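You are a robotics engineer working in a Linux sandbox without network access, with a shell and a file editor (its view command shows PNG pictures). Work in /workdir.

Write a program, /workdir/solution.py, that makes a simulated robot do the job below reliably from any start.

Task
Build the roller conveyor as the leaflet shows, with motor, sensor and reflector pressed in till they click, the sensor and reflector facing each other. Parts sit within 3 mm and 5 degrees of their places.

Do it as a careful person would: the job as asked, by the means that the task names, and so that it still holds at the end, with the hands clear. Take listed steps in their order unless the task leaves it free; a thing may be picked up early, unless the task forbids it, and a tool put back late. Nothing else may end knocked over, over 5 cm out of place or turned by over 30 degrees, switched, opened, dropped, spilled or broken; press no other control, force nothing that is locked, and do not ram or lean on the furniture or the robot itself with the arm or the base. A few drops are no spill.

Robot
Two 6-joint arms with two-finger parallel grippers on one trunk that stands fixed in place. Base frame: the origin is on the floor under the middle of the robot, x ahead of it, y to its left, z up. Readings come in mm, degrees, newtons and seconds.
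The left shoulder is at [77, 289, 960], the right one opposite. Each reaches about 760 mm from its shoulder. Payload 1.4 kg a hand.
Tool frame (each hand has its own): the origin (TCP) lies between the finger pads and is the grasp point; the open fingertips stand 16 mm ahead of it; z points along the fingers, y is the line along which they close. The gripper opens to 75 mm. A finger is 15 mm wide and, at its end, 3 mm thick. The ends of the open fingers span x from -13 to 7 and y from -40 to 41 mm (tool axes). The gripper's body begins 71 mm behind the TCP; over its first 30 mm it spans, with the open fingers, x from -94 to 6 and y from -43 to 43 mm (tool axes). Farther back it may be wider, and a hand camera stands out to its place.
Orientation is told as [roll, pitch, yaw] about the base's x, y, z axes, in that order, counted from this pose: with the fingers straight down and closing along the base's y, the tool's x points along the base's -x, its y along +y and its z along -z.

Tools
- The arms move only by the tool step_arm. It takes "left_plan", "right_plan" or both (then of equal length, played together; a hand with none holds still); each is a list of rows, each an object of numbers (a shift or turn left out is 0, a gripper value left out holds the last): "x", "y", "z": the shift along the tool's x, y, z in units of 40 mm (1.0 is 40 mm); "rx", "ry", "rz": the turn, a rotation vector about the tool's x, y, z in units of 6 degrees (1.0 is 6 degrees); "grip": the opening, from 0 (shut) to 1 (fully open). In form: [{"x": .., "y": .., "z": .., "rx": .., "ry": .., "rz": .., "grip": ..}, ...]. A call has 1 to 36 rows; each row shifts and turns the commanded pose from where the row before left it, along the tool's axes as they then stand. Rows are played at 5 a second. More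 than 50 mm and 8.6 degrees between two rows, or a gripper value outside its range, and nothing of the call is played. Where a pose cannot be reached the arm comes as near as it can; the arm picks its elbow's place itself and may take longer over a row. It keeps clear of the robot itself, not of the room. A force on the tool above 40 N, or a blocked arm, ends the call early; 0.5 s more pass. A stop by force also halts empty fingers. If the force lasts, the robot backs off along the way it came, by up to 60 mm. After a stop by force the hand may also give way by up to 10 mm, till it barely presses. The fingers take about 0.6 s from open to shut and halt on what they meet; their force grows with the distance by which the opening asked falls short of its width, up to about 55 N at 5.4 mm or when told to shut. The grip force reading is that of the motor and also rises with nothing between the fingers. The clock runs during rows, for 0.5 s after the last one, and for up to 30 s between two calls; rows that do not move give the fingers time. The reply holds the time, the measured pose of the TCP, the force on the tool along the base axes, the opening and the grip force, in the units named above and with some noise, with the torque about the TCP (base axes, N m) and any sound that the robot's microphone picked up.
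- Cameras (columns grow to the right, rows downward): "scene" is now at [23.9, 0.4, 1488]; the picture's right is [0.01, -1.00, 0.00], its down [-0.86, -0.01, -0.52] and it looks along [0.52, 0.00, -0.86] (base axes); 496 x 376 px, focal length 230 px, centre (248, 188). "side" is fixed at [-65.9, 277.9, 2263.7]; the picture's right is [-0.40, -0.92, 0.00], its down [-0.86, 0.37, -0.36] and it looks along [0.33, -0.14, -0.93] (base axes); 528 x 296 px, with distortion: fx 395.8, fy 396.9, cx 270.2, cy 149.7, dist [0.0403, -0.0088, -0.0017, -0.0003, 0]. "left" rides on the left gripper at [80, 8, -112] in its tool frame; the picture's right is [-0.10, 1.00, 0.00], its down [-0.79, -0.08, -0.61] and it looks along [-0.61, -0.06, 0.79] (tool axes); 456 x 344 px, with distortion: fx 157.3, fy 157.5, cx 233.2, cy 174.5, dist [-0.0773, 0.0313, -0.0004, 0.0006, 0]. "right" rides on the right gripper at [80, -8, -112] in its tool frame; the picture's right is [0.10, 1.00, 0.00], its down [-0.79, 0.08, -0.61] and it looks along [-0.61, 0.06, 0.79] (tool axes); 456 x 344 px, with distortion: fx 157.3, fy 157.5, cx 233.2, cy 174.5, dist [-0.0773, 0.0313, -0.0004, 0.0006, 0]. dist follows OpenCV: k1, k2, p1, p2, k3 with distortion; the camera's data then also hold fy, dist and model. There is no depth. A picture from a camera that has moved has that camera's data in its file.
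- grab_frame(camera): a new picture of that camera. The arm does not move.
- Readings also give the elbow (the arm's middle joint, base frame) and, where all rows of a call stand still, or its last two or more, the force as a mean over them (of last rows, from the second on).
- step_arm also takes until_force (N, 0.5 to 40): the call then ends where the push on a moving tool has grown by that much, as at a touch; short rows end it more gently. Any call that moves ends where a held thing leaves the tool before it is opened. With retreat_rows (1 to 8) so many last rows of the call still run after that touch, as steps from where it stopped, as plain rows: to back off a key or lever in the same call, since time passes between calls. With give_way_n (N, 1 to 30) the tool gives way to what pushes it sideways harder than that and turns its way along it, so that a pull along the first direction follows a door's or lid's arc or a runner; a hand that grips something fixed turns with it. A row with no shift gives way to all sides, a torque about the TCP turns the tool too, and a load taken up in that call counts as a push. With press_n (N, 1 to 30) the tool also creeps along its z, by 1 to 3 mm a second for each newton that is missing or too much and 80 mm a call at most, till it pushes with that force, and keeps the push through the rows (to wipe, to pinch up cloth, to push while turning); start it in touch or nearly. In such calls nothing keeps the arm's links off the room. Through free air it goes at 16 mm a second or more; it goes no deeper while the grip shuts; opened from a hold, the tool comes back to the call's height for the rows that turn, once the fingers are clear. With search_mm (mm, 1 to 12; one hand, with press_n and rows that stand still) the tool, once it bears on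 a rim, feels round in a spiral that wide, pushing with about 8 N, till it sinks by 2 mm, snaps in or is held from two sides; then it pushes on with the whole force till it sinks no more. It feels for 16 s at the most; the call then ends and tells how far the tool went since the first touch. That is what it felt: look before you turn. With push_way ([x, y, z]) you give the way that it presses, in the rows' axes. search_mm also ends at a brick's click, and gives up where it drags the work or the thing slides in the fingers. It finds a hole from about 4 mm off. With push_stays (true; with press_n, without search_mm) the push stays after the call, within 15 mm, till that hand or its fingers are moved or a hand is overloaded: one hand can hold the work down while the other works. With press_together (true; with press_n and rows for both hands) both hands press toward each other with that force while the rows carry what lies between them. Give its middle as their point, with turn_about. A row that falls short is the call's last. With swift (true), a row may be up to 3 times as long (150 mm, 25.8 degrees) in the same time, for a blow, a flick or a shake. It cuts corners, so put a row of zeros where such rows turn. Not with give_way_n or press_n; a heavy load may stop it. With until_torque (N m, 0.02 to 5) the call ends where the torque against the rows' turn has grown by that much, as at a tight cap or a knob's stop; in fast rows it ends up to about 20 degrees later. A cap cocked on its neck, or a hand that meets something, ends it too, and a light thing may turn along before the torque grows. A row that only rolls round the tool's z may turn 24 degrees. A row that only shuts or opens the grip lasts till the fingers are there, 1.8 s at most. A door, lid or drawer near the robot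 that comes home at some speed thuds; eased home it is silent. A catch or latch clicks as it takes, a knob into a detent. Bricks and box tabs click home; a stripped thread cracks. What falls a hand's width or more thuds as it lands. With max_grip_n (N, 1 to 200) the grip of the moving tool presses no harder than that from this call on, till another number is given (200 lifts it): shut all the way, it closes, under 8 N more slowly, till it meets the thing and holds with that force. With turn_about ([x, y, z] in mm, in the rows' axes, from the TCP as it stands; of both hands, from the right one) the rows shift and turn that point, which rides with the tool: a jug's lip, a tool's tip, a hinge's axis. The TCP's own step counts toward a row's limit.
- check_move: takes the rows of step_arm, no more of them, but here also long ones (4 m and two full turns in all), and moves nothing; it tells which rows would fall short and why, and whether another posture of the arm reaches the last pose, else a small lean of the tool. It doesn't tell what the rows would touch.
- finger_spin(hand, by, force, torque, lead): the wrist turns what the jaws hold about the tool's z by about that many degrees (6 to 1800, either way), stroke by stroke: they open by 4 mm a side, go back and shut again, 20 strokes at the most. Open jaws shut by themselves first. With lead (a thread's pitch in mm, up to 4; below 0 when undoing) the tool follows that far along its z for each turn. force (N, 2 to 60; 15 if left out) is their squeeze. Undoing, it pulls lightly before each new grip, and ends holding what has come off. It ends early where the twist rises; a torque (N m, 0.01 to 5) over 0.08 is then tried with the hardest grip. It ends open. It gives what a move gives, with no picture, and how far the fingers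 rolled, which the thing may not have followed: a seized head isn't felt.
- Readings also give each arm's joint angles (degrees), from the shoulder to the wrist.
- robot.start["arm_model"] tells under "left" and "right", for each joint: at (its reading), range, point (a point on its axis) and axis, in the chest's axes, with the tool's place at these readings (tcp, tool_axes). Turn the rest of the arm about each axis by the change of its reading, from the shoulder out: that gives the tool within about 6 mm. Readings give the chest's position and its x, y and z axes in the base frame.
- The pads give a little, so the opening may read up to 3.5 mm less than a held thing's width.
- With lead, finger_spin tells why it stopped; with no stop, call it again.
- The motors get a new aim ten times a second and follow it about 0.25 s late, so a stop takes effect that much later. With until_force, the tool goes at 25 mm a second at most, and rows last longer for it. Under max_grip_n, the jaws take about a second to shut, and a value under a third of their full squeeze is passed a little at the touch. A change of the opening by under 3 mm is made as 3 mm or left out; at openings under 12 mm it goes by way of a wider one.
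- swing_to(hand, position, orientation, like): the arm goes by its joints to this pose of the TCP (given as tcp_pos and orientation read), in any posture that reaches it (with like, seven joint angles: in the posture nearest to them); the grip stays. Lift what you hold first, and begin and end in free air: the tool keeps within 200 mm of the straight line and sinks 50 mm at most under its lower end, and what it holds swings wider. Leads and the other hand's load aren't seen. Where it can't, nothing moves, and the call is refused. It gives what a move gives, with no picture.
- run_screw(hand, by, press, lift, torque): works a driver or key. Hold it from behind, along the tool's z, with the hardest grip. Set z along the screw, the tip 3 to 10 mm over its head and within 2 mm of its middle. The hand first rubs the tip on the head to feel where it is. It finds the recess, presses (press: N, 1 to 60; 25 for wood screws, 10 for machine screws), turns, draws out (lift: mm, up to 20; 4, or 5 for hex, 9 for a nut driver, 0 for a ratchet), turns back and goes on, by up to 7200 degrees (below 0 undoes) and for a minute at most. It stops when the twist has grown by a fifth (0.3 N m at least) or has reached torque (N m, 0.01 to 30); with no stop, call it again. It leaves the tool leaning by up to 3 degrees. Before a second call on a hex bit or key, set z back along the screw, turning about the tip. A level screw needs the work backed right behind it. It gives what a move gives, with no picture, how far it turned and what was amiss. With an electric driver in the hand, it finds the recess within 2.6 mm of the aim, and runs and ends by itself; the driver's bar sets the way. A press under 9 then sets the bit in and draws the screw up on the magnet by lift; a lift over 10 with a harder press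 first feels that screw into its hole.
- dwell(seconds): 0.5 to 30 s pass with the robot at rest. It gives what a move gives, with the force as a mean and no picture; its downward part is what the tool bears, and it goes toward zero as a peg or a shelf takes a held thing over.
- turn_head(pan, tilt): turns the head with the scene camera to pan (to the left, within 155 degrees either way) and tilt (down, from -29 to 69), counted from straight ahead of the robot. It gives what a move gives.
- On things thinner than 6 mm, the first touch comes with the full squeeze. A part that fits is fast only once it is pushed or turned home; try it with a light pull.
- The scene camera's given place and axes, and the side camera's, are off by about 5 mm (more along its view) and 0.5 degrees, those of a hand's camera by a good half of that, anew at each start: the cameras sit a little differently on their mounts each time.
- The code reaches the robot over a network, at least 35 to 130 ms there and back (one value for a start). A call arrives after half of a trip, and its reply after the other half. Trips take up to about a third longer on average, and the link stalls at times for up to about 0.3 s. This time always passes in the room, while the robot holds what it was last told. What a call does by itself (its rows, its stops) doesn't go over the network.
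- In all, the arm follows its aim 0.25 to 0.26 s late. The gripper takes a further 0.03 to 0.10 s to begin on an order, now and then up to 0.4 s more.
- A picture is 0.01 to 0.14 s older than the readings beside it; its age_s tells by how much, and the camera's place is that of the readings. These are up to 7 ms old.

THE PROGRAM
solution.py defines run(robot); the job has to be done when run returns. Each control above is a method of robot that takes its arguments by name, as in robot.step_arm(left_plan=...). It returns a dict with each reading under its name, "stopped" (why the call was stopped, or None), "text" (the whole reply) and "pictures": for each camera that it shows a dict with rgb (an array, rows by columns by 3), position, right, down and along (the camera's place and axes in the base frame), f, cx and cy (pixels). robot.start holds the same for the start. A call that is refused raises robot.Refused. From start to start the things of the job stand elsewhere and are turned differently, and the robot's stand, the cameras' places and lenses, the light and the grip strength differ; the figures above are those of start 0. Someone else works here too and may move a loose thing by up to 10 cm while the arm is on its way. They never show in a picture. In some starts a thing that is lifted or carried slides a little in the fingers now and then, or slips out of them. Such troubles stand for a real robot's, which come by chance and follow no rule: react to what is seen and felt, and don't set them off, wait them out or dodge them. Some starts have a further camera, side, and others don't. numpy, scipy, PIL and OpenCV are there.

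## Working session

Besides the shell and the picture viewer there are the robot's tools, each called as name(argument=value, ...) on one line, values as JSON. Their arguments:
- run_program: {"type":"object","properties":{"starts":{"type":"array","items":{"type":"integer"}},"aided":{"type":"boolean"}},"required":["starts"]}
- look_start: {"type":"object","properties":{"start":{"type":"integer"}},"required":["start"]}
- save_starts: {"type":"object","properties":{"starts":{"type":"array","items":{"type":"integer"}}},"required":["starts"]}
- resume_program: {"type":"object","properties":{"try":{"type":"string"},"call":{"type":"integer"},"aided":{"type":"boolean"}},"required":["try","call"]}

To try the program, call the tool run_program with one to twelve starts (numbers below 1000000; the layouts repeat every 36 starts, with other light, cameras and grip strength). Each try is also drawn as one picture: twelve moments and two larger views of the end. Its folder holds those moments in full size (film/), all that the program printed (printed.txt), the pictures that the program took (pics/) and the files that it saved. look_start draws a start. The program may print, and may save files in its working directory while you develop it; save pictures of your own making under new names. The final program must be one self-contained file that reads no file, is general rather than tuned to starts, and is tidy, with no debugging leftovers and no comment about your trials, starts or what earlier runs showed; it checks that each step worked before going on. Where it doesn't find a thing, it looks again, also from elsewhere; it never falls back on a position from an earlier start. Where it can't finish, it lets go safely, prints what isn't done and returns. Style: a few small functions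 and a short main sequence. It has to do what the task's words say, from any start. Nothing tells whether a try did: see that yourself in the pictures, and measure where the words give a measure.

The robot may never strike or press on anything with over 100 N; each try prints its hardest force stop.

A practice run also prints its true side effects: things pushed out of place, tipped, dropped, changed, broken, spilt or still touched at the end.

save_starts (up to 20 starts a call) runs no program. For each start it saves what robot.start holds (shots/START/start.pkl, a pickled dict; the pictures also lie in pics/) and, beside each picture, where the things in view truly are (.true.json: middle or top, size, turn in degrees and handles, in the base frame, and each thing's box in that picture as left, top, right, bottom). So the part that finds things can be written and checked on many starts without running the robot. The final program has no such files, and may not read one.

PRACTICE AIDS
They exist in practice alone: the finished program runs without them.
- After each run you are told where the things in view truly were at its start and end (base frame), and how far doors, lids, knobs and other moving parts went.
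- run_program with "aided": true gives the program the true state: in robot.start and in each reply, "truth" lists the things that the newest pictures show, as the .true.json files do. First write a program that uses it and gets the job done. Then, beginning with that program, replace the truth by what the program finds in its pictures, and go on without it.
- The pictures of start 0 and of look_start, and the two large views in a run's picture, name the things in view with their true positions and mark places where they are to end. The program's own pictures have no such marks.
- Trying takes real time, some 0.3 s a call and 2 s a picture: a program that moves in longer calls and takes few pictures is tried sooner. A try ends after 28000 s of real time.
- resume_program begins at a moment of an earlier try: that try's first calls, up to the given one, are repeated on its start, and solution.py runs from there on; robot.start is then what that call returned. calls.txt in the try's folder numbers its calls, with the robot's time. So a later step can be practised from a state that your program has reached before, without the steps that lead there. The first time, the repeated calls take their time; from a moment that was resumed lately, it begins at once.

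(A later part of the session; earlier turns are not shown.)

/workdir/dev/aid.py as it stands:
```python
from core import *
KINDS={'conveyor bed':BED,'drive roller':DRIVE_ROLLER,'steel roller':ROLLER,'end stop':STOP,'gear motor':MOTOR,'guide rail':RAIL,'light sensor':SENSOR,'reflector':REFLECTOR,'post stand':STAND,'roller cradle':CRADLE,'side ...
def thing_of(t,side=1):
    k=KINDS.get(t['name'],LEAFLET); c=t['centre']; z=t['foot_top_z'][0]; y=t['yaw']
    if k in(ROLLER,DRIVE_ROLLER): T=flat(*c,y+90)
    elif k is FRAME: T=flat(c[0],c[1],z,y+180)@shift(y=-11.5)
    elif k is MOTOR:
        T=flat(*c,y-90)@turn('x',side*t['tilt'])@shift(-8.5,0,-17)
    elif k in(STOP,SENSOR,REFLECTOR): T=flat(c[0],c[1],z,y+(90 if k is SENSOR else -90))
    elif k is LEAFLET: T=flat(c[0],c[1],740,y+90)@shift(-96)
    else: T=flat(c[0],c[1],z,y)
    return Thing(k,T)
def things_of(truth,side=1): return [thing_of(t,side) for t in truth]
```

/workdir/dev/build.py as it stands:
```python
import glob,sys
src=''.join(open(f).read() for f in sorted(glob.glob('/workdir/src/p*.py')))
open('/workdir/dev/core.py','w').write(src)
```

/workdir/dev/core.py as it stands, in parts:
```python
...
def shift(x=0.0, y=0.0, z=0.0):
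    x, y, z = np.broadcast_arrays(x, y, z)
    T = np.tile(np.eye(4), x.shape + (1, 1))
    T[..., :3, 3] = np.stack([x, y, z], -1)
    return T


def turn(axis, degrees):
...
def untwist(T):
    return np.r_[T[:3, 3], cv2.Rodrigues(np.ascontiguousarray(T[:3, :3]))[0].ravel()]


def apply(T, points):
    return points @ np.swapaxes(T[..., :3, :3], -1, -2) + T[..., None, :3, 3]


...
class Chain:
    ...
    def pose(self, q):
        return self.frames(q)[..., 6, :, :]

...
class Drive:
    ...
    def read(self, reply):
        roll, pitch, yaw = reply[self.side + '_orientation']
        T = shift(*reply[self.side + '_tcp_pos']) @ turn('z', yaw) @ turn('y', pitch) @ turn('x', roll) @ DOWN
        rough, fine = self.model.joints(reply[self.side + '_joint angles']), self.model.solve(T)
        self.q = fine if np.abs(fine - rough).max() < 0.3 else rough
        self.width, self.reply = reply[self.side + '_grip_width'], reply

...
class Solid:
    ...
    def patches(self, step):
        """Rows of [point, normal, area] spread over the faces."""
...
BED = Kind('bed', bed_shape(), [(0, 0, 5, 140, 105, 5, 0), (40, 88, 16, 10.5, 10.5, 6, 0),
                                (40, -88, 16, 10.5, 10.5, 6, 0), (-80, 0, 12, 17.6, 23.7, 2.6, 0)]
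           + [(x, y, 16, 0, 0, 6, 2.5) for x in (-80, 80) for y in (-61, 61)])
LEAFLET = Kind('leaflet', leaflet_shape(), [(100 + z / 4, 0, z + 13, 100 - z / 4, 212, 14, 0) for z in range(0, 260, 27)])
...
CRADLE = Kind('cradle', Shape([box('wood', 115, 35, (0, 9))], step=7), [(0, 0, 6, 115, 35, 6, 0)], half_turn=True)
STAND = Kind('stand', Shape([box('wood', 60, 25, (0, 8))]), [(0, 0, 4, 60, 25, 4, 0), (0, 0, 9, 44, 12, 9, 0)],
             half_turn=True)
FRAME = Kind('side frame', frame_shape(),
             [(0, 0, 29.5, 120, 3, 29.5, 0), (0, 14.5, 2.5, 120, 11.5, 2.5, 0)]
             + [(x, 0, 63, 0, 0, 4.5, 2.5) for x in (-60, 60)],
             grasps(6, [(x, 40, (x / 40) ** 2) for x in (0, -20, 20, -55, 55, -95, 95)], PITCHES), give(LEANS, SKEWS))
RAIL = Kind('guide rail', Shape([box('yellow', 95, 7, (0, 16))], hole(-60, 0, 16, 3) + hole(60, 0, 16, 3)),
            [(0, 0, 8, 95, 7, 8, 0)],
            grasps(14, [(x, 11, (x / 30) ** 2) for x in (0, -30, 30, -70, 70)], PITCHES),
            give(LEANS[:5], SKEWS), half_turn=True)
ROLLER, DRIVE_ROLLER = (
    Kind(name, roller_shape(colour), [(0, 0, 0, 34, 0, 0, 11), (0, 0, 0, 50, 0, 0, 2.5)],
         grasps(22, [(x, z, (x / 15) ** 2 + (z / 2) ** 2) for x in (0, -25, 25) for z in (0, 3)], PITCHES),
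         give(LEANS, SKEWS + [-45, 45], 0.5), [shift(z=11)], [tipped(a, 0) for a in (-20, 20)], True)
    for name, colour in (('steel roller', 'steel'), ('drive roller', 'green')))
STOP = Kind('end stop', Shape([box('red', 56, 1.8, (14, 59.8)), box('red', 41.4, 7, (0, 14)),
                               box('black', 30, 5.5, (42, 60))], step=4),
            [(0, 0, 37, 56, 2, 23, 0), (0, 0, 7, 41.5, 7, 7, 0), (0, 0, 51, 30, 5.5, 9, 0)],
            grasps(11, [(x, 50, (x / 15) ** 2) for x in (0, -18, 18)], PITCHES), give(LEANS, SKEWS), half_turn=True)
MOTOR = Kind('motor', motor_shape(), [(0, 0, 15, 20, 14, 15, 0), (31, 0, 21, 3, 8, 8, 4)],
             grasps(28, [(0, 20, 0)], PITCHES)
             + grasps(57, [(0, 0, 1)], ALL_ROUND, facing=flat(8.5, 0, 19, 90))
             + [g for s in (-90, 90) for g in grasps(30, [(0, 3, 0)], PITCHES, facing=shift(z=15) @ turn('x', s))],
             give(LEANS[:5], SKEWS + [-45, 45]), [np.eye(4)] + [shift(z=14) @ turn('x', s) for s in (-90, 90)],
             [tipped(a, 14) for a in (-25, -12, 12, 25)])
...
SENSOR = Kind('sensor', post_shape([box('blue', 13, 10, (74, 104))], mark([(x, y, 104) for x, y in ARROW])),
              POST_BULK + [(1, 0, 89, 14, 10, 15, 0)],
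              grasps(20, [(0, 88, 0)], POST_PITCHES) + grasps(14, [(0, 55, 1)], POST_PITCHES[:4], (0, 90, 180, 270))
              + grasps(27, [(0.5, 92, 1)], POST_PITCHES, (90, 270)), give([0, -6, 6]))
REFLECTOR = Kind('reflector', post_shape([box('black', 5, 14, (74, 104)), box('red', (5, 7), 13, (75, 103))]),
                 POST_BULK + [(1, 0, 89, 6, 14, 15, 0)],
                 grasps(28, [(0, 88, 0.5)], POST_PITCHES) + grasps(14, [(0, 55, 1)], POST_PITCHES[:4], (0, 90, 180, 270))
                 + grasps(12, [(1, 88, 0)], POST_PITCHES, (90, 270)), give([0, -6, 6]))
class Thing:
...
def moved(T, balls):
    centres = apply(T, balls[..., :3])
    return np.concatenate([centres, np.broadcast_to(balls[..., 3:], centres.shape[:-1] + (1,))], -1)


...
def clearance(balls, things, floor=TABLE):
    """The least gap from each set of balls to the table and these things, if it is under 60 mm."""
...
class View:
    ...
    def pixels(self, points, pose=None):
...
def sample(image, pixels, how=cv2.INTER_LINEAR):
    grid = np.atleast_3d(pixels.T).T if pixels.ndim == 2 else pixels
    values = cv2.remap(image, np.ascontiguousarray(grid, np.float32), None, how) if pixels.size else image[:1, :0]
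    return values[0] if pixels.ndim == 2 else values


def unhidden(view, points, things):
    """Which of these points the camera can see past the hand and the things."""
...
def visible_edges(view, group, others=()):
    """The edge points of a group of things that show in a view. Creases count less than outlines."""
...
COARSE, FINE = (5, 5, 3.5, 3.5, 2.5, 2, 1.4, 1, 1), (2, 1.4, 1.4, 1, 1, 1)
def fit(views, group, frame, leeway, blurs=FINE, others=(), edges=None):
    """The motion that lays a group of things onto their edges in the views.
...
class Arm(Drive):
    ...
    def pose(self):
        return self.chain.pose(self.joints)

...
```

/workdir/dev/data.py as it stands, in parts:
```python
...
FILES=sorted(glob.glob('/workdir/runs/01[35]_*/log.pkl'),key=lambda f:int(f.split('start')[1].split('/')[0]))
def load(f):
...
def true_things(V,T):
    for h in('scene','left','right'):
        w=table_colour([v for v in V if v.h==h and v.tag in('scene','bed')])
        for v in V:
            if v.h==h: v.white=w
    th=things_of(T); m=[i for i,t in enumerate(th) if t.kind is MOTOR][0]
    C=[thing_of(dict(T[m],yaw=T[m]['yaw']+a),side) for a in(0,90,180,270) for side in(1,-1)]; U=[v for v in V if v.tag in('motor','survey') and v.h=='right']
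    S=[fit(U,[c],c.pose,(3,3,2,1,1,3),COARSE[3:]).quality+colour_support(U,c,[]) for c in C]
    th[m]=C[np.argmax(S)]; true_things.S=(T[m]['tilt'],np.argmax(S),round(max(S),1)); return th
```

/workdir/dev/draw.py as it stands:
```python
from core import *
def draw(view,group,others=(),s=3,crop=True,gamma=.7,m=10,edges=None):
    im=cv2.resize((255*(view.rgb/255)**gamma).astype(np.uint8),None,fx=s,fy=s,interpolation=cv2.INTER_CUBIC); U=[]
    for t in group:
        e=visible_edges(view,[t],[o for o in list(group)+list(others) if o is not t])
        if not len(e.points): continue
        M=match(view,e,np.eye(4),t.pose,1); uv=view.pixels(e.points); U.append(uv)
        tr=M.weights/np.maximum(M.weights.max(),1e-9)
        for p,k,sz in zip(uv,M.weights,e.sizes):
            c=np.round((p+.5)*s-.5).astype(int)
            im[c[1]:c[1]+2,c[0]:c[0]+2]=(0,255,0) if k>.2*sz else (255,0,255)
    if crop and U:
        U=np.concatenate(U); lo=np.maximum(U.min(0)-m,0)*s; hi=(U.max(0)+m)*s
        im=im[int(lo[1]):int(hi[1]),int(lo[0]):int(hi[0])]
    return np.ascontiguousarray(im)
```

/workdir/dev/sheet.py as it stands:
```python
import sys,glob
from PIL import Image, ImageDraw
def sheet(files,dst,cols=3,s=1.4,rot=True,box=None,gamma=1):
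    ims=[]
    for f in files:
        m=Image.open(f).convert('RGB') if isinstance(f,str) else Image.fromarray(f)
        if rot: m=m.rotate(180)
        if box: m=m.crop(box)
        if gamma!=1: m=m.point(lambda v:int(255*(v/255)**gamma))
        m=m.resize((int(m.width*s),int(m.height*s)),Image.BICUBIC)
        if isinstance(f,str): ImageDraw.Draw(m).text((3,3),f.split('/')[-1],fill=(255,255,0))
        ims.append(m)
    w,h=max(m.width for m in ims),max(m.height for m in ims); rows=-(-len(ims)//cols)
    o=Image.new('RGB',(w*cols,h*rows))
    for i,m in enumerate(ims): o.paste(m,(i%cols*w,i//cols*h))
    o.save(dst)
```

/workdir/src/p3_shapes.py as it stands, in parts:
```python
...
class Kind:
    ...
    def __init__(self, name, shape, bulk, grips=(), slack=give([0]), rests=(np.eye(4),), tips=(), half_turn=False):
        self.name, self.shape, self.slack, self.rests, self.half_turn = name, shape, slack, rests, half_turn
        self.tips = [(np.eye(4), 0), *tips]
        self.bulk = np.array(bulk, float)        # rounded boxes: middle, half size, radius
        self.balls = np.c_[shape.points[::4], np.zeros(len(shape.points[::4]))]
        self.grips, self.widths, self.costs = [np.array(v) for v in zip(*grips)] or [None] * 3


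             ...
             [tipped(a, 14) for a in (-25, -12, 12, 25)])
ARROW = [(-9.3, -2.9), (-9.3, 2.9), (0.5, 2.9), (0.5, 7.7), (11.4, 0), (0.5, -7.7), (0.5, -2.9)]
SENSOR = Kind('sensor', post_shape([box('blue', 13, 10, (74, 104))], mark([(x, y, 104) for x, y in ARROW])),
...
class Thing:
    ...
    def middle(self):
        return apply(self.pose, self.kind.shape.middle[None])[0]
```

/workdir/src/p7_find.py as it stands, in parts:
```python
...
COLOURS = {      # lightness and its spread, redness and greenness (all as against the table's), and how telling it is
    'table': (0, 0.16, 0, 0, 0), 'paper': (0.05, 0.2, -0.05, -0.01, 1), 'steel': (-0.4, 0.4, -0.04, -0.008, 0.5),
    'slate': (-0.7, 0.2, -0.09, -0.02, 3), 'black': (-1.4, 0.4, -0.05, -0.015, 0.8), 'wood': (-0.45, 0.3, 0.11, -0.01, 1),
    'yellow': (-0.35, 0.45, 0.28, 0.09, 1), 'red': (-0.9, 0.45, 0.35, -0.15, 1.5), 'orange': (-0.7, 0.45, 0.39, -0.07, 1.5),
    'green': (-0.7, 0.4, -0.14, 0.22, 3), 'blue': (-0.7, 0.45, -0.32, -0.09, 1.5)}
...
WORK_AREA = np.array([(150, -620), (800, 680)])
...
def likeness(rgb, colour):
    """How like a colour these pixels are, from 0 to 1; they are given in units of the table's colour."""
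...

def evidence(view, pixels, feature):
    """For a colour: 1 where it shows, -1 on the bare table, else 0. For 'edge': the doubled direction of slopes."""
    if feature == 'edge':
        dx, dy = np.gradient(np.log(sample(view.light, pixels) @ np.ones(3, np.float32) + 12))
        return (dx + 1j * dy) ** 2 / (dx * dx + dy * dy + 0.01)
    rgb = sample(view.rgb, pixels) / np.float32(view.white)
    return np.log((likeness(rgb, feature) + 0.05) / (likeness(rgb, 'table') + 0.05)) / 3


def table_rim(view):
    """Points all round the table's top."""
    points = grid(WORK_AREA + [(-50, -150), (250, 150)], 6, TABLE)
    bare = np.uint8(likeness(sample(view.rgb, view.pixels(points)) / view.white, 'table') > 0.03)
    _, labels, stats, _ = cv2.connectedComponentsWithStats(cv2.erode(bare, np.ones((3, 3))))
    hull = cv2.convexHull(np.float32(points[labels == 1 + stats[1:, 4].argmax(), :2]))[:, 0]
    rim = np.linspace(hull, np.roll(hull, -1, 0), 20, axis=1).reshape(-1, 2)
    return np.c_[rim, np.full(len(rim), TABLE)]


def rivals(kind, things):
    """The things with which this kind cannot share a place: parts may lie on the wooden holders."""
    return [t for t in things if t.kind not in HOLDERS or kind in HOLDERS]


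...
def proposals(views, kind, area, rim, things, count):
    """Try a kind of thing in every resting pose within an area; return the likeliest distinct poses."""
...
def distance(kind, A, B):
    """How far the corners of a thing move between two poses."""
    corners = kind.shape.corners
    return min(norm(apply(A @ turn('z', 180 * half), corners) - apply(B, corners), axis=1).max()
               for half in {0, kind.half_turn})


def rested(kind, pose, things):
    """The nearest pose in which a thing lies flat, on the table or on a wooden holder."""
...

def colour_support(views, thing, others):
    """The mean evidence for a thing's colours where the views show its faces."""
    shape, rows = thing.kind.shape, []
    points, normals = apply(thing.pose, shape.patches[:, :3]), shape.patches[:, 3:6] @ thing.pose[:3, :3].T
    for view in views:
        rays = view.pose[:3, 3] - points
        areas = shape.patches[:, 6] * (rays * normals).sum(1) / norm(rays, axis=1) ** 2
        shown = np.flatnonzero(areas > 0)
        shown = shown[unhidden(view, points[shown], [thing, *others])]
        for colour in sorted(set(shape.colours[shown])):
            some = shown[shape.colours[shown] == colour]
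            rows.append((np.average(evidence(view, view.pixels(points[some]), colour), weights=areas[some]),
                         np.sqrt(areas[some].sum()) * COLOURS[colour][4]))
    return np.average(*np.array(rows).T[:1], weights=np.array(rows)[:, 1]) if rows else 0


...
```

```bash
cd /workdir/dev; export OMP_NUM_THREADS=1 OPENBLAS_NUM_THREADS=1
python - <<'E'
p='/workdir/src/p7_find.py'; s=open(p).read()
s=s.replace("'table': (0, 0.16, 0, 0, 0)","'table': (0, 0.1, 0, 0, 0)")
s=s.replace('''def evidence(''','''def balance(view, table):
    """Give a view its colours in units of the table's, with broad light and shade evened out."""
    rgb = np.float32(view.rgb / table)
    grey = rgb.mean(2) + 1e-3
    bare = likeness(rgb / grey[..., None], 'table') * view.mask * np.minimum(grey, 1) ** 4
    shade = cv2.blur(bare * grey + 0.01, (41, 41)) / cv2.blur(bare + 0.01, (41, 41))
    view.tones = rgb / shade[..., None]


def evidence(''')
s=s.replace("sample(view.rgb, pixels) / np.float32(view.white)","sample(view.tones, pixels)")
s=s.replace("sample(view.rgb, view.pixels(points)) / view.white, 'table') > 0.03","sample(view.tones, view.pixels(points)), 'table') > 0.03")
s=s[:s.index('def colour_support')]+'''def colour_support(view, thing, others):
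    """The mean evidence for a thing's colours where a view shows its faces."""
    shape, support = thing.kind.shape, {}
    points, normals = apply(thing.pose, shape.patches[:, :3]), shape.patches[:, 3:6] @ thing.pose[:3, :3].T
    areas = np.maximum(((view.pose[:3, 3] - points) * normals).sum(1), 0) * shape.patches[:, 6]
    areas *= unhidden(view, points, [thing, *others])
    for colour in shape.colours:
        some = shape.colours == colour
        if colour not in support:
            support[colour] = evidence(view, view.pixels(points[some]), colour) @ areas[some] / (areas[some].sum() + 1e-9)
    return np.average(list(support.values()), weights=[COLOURS[colour][4] for colour in support])


def examine(view, kind, pose, others):
    """Fit a resting thing to a view from about this pose; return it with a score from about 0 to 2."""
    thing = Thing(kind, rested(kind, pose, others))
    found = fit([view], [thing], shift(*thing.middle), (6, 6, 1.5, 0.5, 0.5, 500 / kind.shape.radius), COARSE[2:8], others)
    thing.pose = found.motion @ thing.pose
    crowded = clearance(moved(thing.pose, kind.balls), rivals(kind, others), 0) < -6
    return thing, found.quality * found.size / (found.size + 5) + colour_support(view, thing, others) - crowded


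def judge(views, kind, pose, others):
    """Examine a pose in the three views that show it best."""
    points = apply(pose, kind.shape.points[::8])
    worth = np.array([unhidden(v, points, others).mean() * v.f[0] / norm(v.pose[:3, 3] - pose[:3, 3]) for v in views]) ** 2
    best = np.argsort(-worth)[:3]
    things, scores = zip(*[examine(views[i], kind, pose, others) for i in best])
    return things[np.argmax(scores * worth[best] ** 0.2)], np.average(scores, weights=worth[best] + 1e-9)


def find(views, kind, area, rim, others, count=4):
    """The best match for a kind of thing within an area, and its score."""
    return max((judge(views, kind, pose, others) for pose in proposals(views, kind, area, rim, others, count)),
               key=lambda found: found[1])
'''
open(p,'w').write(s)
p='data.py'; s=open(p).read()
s=s.replace("v.white=w","balance(v,w)").replace("[fit(U,[c],c.pose,(3,3,2,1,1,3),COARSE[3:]).quality+colour_support(U,c,[]) for c in C]","[judge(U,MOTOR,c.pose,[])[1] for c in C]").replace("(T[m]['tilt'],np.argmax(S),round(max(S),1))","f'{np.argmax(S)} {np.sort(S)[-2:].round(2)}'")
open(p,'w').write(s)
E
python build.py
cat > d3.py <<'E'
from data import *
ORD=[BED,LEAFLET,RAIL,RAIL,CRADLE,STAND,DRIVE_ROLLER,STOP,SENSOR,REFLECTOR,FRAME,FRAME,MOTOR]+[ROLLER]*4
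mode=sys.argv[1]
for f in [FILES[int(i)] for i in sys.argv[2:]] or FILES:
    V,T,arms=load(f); th=true_things(V,T); t0=time.time()
    rim=table_rim(V[0]); U=[v for v in V if v.tag in(('scene',) if mode=='s' else('scene','survey'))]; known=[]; txt=[]; todo=list(ORD)
    for thr in(.95,.75,-5):
      failed=set()
      for k in list(todo):
        if k in failed: continue
        P=[judge(U,k,p,known) for p in proposals(U,k,WORK_AREA,rim,known,4)]; C=[t for t in th if t.kind is k]
        D=np.array([min(distance(k,p.pose,t.pose) for t in C) for p,s in P]); S=np.array([s for p,s in P]); b=S.argmax()
        if S[b]<thr: failed.add(k); continue
        known.append(P[b][0]); todo.remove(k)
        M=np.array([min(norm(p.middle-t.middle) for t in C) for p,s in P]); far=M>k.shape.radius*.7
        txt.append(f'{k.name[:3]} {S[b]:.1f}'+(f'({S[far].max():.1f})' if far.any() and S[far].max()>.45 else '')+(f'/{D[b]:.0f}' if D[b]>9 else '')+('!!!' if far[b] else ''))
    print(f[18:-8],' '.join(txt),f'{time.time()-t0:.0f}s',true_things.S,flush=True)
E
python d3.py s 0 1 2 3 4 5 6 7 8 9 10 11 12 13 & python d3.py m 0 1 2 3 4; wait
```

```text
start0 bed 1.5 lea 1.3/24 gui 1.6(0.8) gui 1.6 cra 1.7 sta 1.4 dri 1.3(0.7)/10 end 1.4 sen 1.2 ref 1.1(0.6) sid 1.5 mot 1.2(0.6)/18 ste 1.3 ste 1.1/9 ste 1.2/10 ste 1.0/12 sid 0.9 7s 3 [0.93 1.43]
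start1 bed 1.4 lea 1.3/22 gui 1.6 gui 1.6 cra 1.6 sta 1.4 dri 1.4(0.7) end 1.1(0.5) sen 1.3 ref 1.3(0.8) sid 1.5 sid 1.5/251 mot 1.1(0.5)/49 ste 1.3 ste 1.1 ste 1.0 ste 0.8(0.8)/120!!! 6s 3 [0.81 1.02]
start0 bed 1.4 lea 1.3/15 gui 1.6 gui 1.4(0.6) cra 1.6 sta 1.4 end 1.2 sen 1.4 ref 1.4 sid 1.2 ste 1.2 ste 1.2/14 ste 1.2 ste 1.1(0.6) dri 0.8/17 sid 1.1 mot 1.2(0.5)/16 23s 3 [0.93 1.43]
start4 bed 1.5 lea 1.4/12 gui 1.3 gui 1.2 cra 1.5 sta 1.5 dri 1.1(0.6) sen 1.1 sid 1.4/10 sid 1.3 ste 1.2 ste 1.0(0.6) ste 1.0(0.6)/11 ste 1.0(0.6) ref 0.8(0.8)/31 mot 1.0(0.5)/13 end 0.7/14 8s 3 [0.88 1.21]
start7 bed 1.5 lea 1.3/28 gui 1.4(0.8)/11 gui 1.2(0.8)/12 cra 1.7 sta 1.5 dri 1.3(0.6) end 1.1(0.5) sen 1.0/45 ref 1.1/11 sid 1.5/12 mot 1.1/17 ste 1.3/10 ste 1.2 ste 1.1/9 ste 1.1 sid 0.9/14 7s 3 [0.99 1.05]
start13 bed 1.2 lea 1.4/13 gui 1.6 gui 1.5 cra 1.7 sta 1.5 dri 1.5(0.6) sen 1.1 ref 1.2(0.9) sid 1.6 mot 1.1(0.6)/11 ste 1.2 ste 1.1 ste 1.0(0.6) end 1.1 sid 0.9 ste 0.9 7s 3 [1.   1.42]
start1 bed 1.4 lea 1.2 gui 1.5 gui 1.4 cra 1.4 sta 1.4 dri 1.4(0.6) end 1.3/10 sen 1.3/9 ref 1.3 sid 1.5/250 sid 1.0/18 mot 1.2/17 ste 1.3 ste 1.2 ste 1.1/18 ste 0.9(0.6)/21 18s 3 [0.81 1.02]
start14 bed 1.5 lea 1.4/19 gui 1.5 gui 1.5(0.5) cra 1.7 sta 1.5(0.7) dri 1.5(0.7) end 1.4(0.6) sen 1.3/40 ref 1.2(0.7) sid 1.5 sid 1.5 ste 1.4 ste 1.3 ste 1.2/13 ste 1.1 mot 1.2(0.6)/13 6s 3 [0.91 1.46]
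start17 bed 1.5 lea 1.4/17 gui 1.5 gui 1.5 cra 1.6 sta 1.5 dri 1.3(0.6) end 1.2 sen 1.1/36 ref 1.0/9 sid 1.5/9 sid 1.4 ste 1.0 ste 1.0 ste 0.9 ste 0.9(0.5) mot 0.6(0.6)/139!!! 7s 3 [0.7  0.89]
start4 bed 1.4 lea 1.2/11 gui 1.6 gui 1.2 cra 1.3 sta 1.3 dri 1.4(0.7) end 1.3 sen 1.3 ref 1.3 sid 1.2 sid 1.1 mot 1.1(0.6)/12 ste 1.2/11 ste 1.1 ste 1.0 ste 0.9/17 16s 3 [0.88 1.21]
start21 bed 1.5 lea 1.3/23 gui 1.7(0.9)/9 gui 1.6 cra 1.7 sta 1.4 dri 1.4(0.7) end 1.2 sen 1.3 ref 1.2 sid 1.5/10 sid 1.1/9 mot 1.3(0.7)/16 ste 1.2 ste 1.2 ste 1.1 ste 1.1 5s 3 [1.05 1.29]
start23 bed 1.5/11 lea 1.3/28 gui 1.6 gui 1.6(0.6) cra 1.6(1.1)/11 sta 1.4/11 dri 1.3(0.7)/15 end 1.3(0.5)/13 sen 1.2/45 ref 1.1/14 sid 1.5/253 sid 1.4 ste 1.3/12 ste 1.3/12 ste 1.1/11 ste 1.3(1.3)/563!!! mot 0.7(0.7)/231!!! 7s 3 [1.02 1.35]
start24 bed 1.5 lea 1.4/19 gui 1.5(1.1) gui 1.5(1.0) cra 1.6 sta 1.4(0.7) dri 1.5(0.6) end 1.3 sen 1.3/41 ref 1.3(0.5) sid 1.5 sid 1.4/251 ste 1.2 ste 1.2 ste 1.3 ste 1.0(1.0)/457!!! mot 0.6(0.6)/391!!! 7s 4 [1.2 1.2]
start7 bed 1.4 lea 1.2/28 gui 1.4 gui 1.4 cra 1.7/13 sta 1.4 dri 1.3(0.7) end 1.4/13 sen 1.2/44 ref 1.0/11 sid 1.2 mot 1.2/16 ste 1.2 ste 1.2/13 ste 1.2/14 ste 1.1/9 sid 0.8 17s 3 [0.99 1.05]
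start27 bed 1.5/11 lea 1.3/47 gui 1.7(0.9)/9 gui 1.6/10 cra 1.6/12 sta 1.4/15 dri 1.3(0.8)/15 end 1.2/13 sen 1.2/48 ref 1.1/18 sid 1.6/11 sid 1.4/9 ste 1.2/12 ste 1.1/18 ste 1.1/15 ste 1.0/17 mot 0.7(0.7)/147!!! 7s 3 [0.98 1.17]
start31 bed 1.5 lea 1.3/30 gui 1.6 gui 1.5(0.8) cra 1.6(0.8) sta 1.3 dri 1.4(0.6) end 1.2 sen 1.2/11 ref 1.3(0.6)/12 sid 1.3 sid 1.4/10 mot 1.2(0.6)/18 ste 1.2 ste 1.1/11 ste 1.0 ste 1.0 5s 3 [1.   1.23]
start13 bed 1.2 lea 1.4/10 gui 1.6 gui 1.5 cra 1.7 sta 1.4 dri 1.5(0.5) end 1.5 sen 1.4 ref 1.2 sid 1.5 sid 1.1 mot 1.3(0.6)/14 ste 1.4 ste 1.2 ste 1.2 ste 1.2(0.7) 16s 3 [1.   1.42]
start32 bed 1.5 lea 1.4/18 gui 1.6 gui 1.4 cra 1.5 sta 1.4 dri 1.5(0.7) end 1.3 sen 1.2/39 ref 1.2 sid 1.5/9 sid 1.4/251 mot 1.2/16 ste 1.2 ste 1.1 ste 1.1/9 ste 1.1(1.1)/13 5s 3 [1.12 1.53]
start35 bed 1.5 lea 1.3/15 gui 1.6 gui 1.4(0.6) cra 1.7 sta 1.4 dri 1.5(0.7) end 1.4(0.7)/11 sen 1.3/41 ref 1.2/11 sid 1.6/250 sid 1.5 mot 1.2(0.7) ste 1.3 ste 1.2/10 ste 1.2/14 ste 1.0/11 5s 4 [1.27 1.27]
```

```bash
cd /workdir/dev; export OMP_NUM_THREADS=1 OPENBLAS_NUM_THREADS=1
python - <<'E'
p='/workdir/src/p7_find.py'; s=open(p).read()
s=s.replace('''    return thing, found.quality * found.size / (found.size + 5) + colour_support(view, thing, others) - crowded
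''','''    edges = visible_edges(view, [thing], others)
    shown = (edges.lengths @ edges.sizes / kind.shape.lengths.sum() / 0.35) ** 0.35
    return thing, (found.quality + colour_support(view, thing, others)) * shown - crowded
''')
s=s[:s.index('def find(')]+'''def find(views, kind, area, rim, others, count=4):
    """The best match for a kind of thing within an area, and its score."""
    found = [judge(views, kind, pose, others) for pose in proposals(views, kind, area, rim, others, count)]
    best = max(found, key=lambda f: f[1])
    return max([best] + [judge(views, kind, best[0].pose @ twin, others) for twin in kind.twins], key=lambda f: f[1])
'''
open(p,'w').write(s)
p='/workdir/src/p3_shapes.py'; s=open(p).read()
s=s.replace("        self.tips = [(np.eye(4), 0), *tips]\n","""        self.tips = [(np.eye(4), 0), *tips]
        self.twins = [turn('z', 180)] * (not half_turn)      # turns after which it looks much the same
""")
s=s.replace("ARROW = [","MOTOR.twins = [shift(z=15) @ turn('x', a) @ shift(z=-15) for a in (90, 180, 270)]\nLEAFLET.twins = []\nARROW = [")
open(p,'w').write(s)
E
python build.py
cat > d6.py <<'E'
from data import *
from draw import draw
from sheet import sheet
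ims=[]
for f in FILES:
    V,T,arms=load(f); th=true_things(V,T); rim=table_rim(V[0]); txt=[]
    for t in th:
        if t.kind not in(MOTOR,SENSOR,FRAME,REFLECTOR): continue
        v=min([v for v in V if v.tag==t.kind.name],key=lambda v:norm(v.pose[:3,3]-t.middle)+50*norm(apply(inv(v.pose),t.middle[None])[0,:2])/230); oth=[o for o in th if o is not t]
        g,s=find([v],t.kind,t.middle[:2]+np.array([[-30],[30]]),rim,oth)
        tw=max(judge([v],t.kind,g.pose@w,oth)[1] for w in t.kind.twins if abs((g.pose@w)[2,2])<.5 or (g.pose@w)[2,2]>0)
        d=untwist(inv(t.pose)@g.pose)
        txt.append(f'{t.kind.name[:3]} {s:.2f}({tw:.2f}) {np.degrees(norm(d[3:])):.0f}°'+(f' {d[:3].round()}' if t.kind is MOTOR else ''))
        if t.kind is MOTOR: ims.append(draw(v,[g],oth,s=4,m=8)[::-1,::-1].copy())
    print(f[18:-8],' '.join(txt))
sheet(ims,'/workdir/view/a.png',cols=7,s=1,rot=False)
E
python d6.py
```

```text
start0 sid 0.23(0.17) 46° sid 1.00(0.79) 0° mot 1.57(1.05) 19° [3. 0. 3.] sen 1.57(1.53) 1° ref 1.57(0.90) 1°
start1 sid 0.39(0.16) 99° sid 0.66(0.41) 3° mot 1.18(0.86) 18° [-8.  2.  8.] sen 1.32(1.25) 2° ref 1.25(0.81) 2°
start4 sid 0.19(0.18) 159° sid 0.95(0.85) 1° mot 1.40(0.88) 21° [-7.  3.  2.] sen 1.57(1.52) 1° ref 1.49(0.90) 2°
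start7 sid 0.16(0.16) 112° sid 0.75(0.45) 0° mot 1.64(1.31) 19° [-6.  2.  5.] sen 1.60(1.56) 1° ref 1.36(0.89) 4°
start13 sid 0.10(0.10) 106° sid 0.99(0.62) 1° mot 1.67(1.49) 19° [-6.  3.  6.] sen 1.69(1.64) 1° ref 1.41(0.91) 2°
start14 sid 0.00(0.00) 108° sid 1.39(1.24) 1° mot 1.57(1.06) 19° [-3.  2.  7.] sen 1.58(1.55) 2° ref 1.66(0.94) 1°
start17 sid 1.15(0.99) 179° sid 1.64(1.55) 0° mot 1.21(1.21) 91° [ 1. 16. 17.] sen 1.59(1.51) 2° ref 1.55(1.01) 4°
start21 sid 0.66(0.43) 1° sid 1.63(1.53) 1° mot 1.54(0.98) 20° [-5.  4.  4.] sen 1.56(1.53) 4° ref 0.61(0.43) 36°
start23 sid 0.00(0.00) 84° sid 1.35(1.11) 0° mot 1.57(1.10) 20° [-5.  2.  4.] sen 1.66(1.60) 1° ref 1.59(0.89) 1°
start24 sid 0.54(0.50) 68° sid 1.34(0.47) 1° mot 1.41(1.19) 0° [-2.  2. -4.] sen 1.52(1.46) 1° ref 1.54(0.87) 1°
start27 sid 0.48(0.40) 111° sid 1.57(1.72) 180° mot 1.45(1.08) 19° [-4.  1.  0.] sen 1.53(1.46) 2° ref 1.61(0.91) 1°
start31 sid 0.00(0.00) 78° sid 1.34(1.63) 180° mot 1.39(0.86) 20° [-8.  2.  1.] sen 1.62(1.54) 1° ref 1.61(0.91) 1°
start32 sid 0.01(0.01) 92° sid 1.60(1.37) 1° mot 1.70(1.47) 20° [-8.  2.  3.] sen 0.72(0.69) 89° ref 1.55(0.85) 2°
start35 sid 1.29(1.24) 180° sid 1.11(1.18) 179° mot 1.41(1.09) 0° [-3.  0. -3.] sen 1.52(1.43) 1° ref 1.55(0.89) 1°
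```

View /workdir/view/a.png

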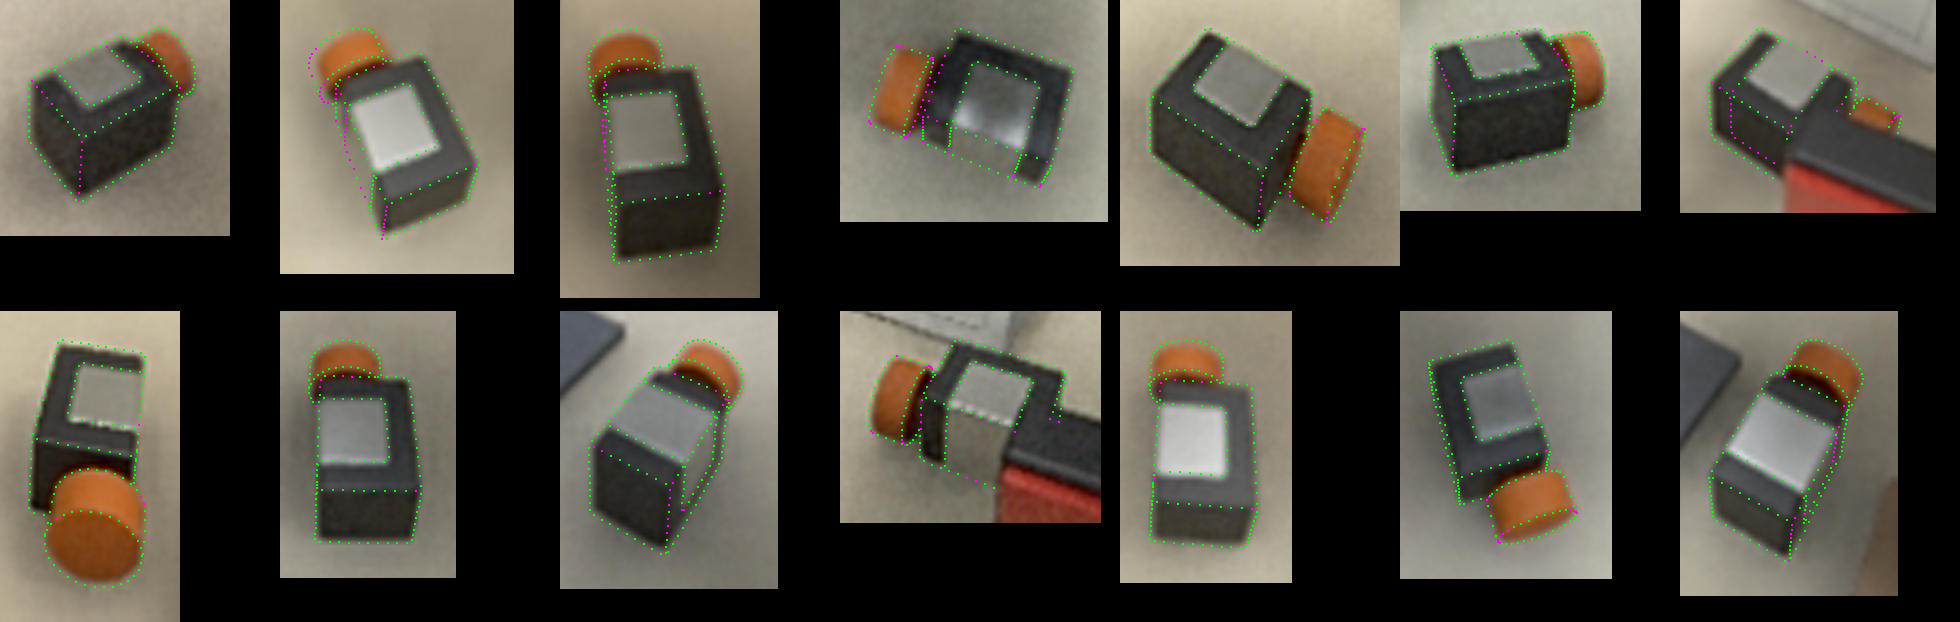

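```bash
cd /workdir/dev; export OMP_NUM_THREADS=1 OPENBLAS_NUM_THREADS=1
cat > d7.py <<'E'
from data import *
from draw import draw
from sheet import sheet
ims=[]
for i in(0,2,6,10,11,13):
    V,T,arms=load(FILES[i]); th=true_things(V,T); rim=table_rim(V[0])
    for v in V:
        if v.tag=='side frame': ims.append(draw(v,[t for t in th if t.kind is FRAME],th,s=2,crop=False)[:460,100:-100][::-1,::-1].copy())
sheet(ims,'/workdir/view/a.png',cols=3,s=.9,rot=False)
E
python d7.py
```

```text
(no output)
```

View /workdir/view/a.png

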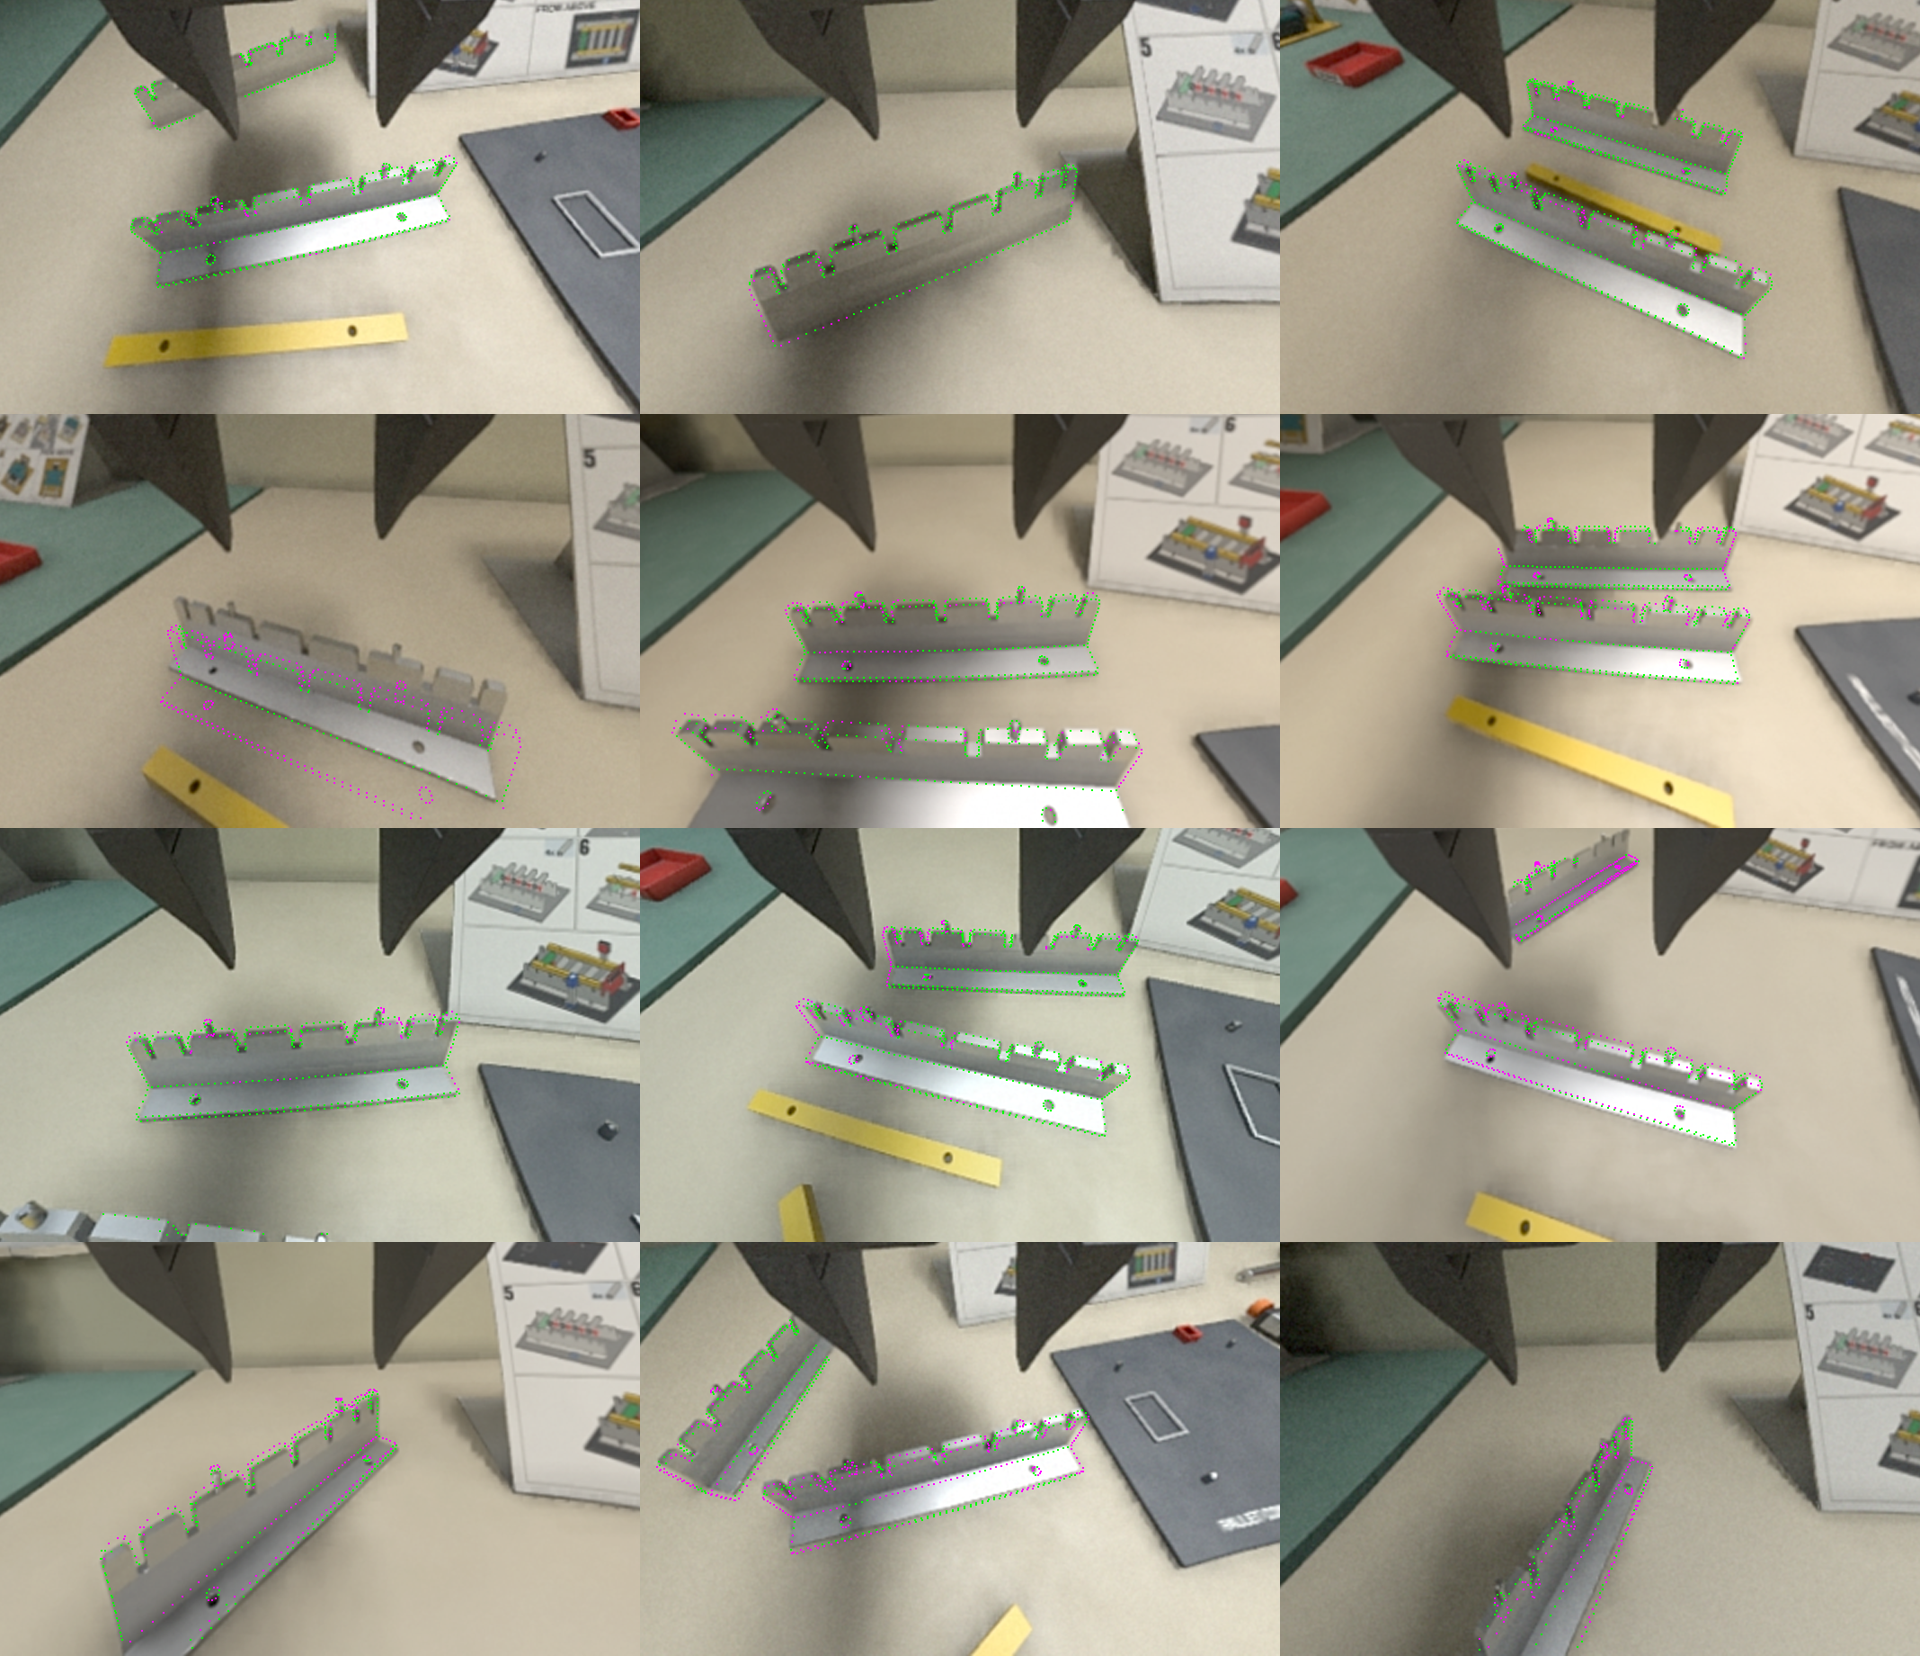

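```bash
cd /workdir/dev; export OMP_NUM_THREADS=1 OPENBLAS_NUM_THREADS=1
cat > d8.py <<'E'
from data import *
def parts(view,kind,pose,others):
    thing=Thing(kind,rested(kind,pose,others))
    f=fit([view],[thing],shift(*thing.middle),(6,6,1.5,.5,.5,500/kind.shape.radius),COARSE[2:8],others); thing.pose=f.motion@thing.pose
    e=visible_edges(view,[thing],others)
    return f.quality,colour_support(view,thing,others),e.lengths@e.sizes/kind.shape.lengths.sum()
R={}
for f in FILES:
    V,T,arms=load(f); th=true_things(V,T)
    for t in th:
        if t.kind not in(SENSOR,FRAME,REFLECTOR,BED): continue
        oth=[o for o in th if o is not t]
        for v in V:
            if v.tag=='bed' and t.kind is not BED or norm(v.pose[:3,3]-t.middle)>330 and v.h!='scene' or unhidden(v,apply(t.pose,t.kind.shape.points[::5]),oth).mean()<.8: continue
            g=examine(v,t.kind,t.pose,oth)[0]
            R.setdefault((t.kind.name,v.h=='scene'),[]).append([parts(v,t.kind,g.pose,oth),parts(v,t.kind,g.pose@turn('z',180),oth)])
for k,r in R.items():
    r=np.array(r); q,c,s=np.moveaxis(r,-1,0); print(k,len(r),r.mean(0).round(2).tolist())
    for n,S in(('q',q),('c',c),('q+c .35',(q+c)*s**.35),('q+c 1',(q+c)*s),('q .5',q*s**.5),('q-.2 1',(q-.2)*s),('2q+c .7',(2*q+c)*s**.7)):
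        d=(S[:,0]-S[:,1])/np.abs(S[:,0]).mean(); print(f'   {n}: {(d<0).sum()} {d.min():.2f} {np.median(d):.2f};',end='')
    print()
E
python d8.py
```

```text
('bed', True) 14 [[0.76, 0.73, 0.52], [0.6, 0.5, 0.51]]
   q: 0 0.16 0.21;   c: 0 0.19 0.33;   q+c .35: 0 0.20 0.27;   q+c 1: 0 0.20 0.26;   q .5: 0 0.17 0.21;   q-.2 1: 0 0.23 0.28;   2q+c .7: 0 0.20 0.24;
('bed', False) 134 [[0.8, 0.62, 0.43], [0.54, 0.41, 0.43]]
   q: 0 0.16 0.32;   c: 0 0.13 0.34;   q+c .35: 0 0.16 0.33;   q+c 1: 0 0.18 0.34;   q .5: 0 0.17 0.32;   q-.2 1: 0 0.24 0.43;   2q+c .7: 0 0.17 0.33;
('side frame', True) 28 [[0.69, 0.74, 0.51], [0.63, 0.68, 0.43]]
   q: 5 -0.07 0.08;   c: 11 -0.16 0.01;   q+c .35: 0 0.02 0.15;   q+c 1: 0 0.07 0.27;   q .5: 0 0.05 0.18;   q-.2 1: 0 0.05 0.32;   2q+c .7: 0 0.09 0.22;
('side frame', False) 46 [[0.7, 0.49, 0.49], [0.64, 0.56, 0.41]]
   q: 8 -0.08 0.07;   c: 37 -0.48 -0.25;   q+c .35: 17 -0.16 0.06;   q+c 1: 7 -0.16 0.18;   q .5: 1 -0.03 0.18;   q-.2 1: 1 -0.07 0.27;   2q+c .7: 4 -0.08 0.15;
('sensor', True) 14 [[0.69, 0.57, 0.46], [0.69, 0.57, 0.46]]
   q: 10 -0.03 -0.00;   c: 7 -0.07 0.00;   q+c .35: 10 -0.03 -0.00;   q+c 1: 10 -0.03 -0.00;   q .5: 10 -0.03 -0.00;   q-.2 1: 10 -0.04 -0.01;   2q+c .7: 10 -0.02 -0.00;
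('sensor', False) 61 [[0.73, 0.64, 0.42], [0.69, 0.63, 0.42]]
   q: 3 -0.01 0.06;   c: 13 -0.01 0.01;   q+c .35: 2 -0.01 0.03;   q+c 1: 2 -0.01 0.04;   q .5: 2 -0.01 0.06;   q-.2 1: 2 -0.01 0.08;   2q+c .7: 2 -0.01 0.04;
('reflector', True) 14 [[0.76, 0.51, 0.44], [0.77, 0.05, 0.39]]
   q: 9 -0.06 -0.01;   c: 0 0.58 0.92;   q+c .35: 0 0.24 0.39;   q+c 1: 0 0.27 0.45;   q .5: 2 -0.04 0.06;   q-.2 1: 2 -0.05 0.12;   2q+c .7: 0 0.15 0.29;
('reflector', False) 69 [[0.7, 0.61, 0.4], [0.7, 0.13, 0.36]]
   q: 29 -0.08 0.01;   c: 2 -0.48 0.79;   q+c .35: 3 -0.26 0.40;   q+c 1: 3 -0.23 0.46;   q .5: 10 -0.07 0.06;   q-.2 1: 10 -0.09 0.12;   2q+c .7: 3 -0.17 0.31;
```

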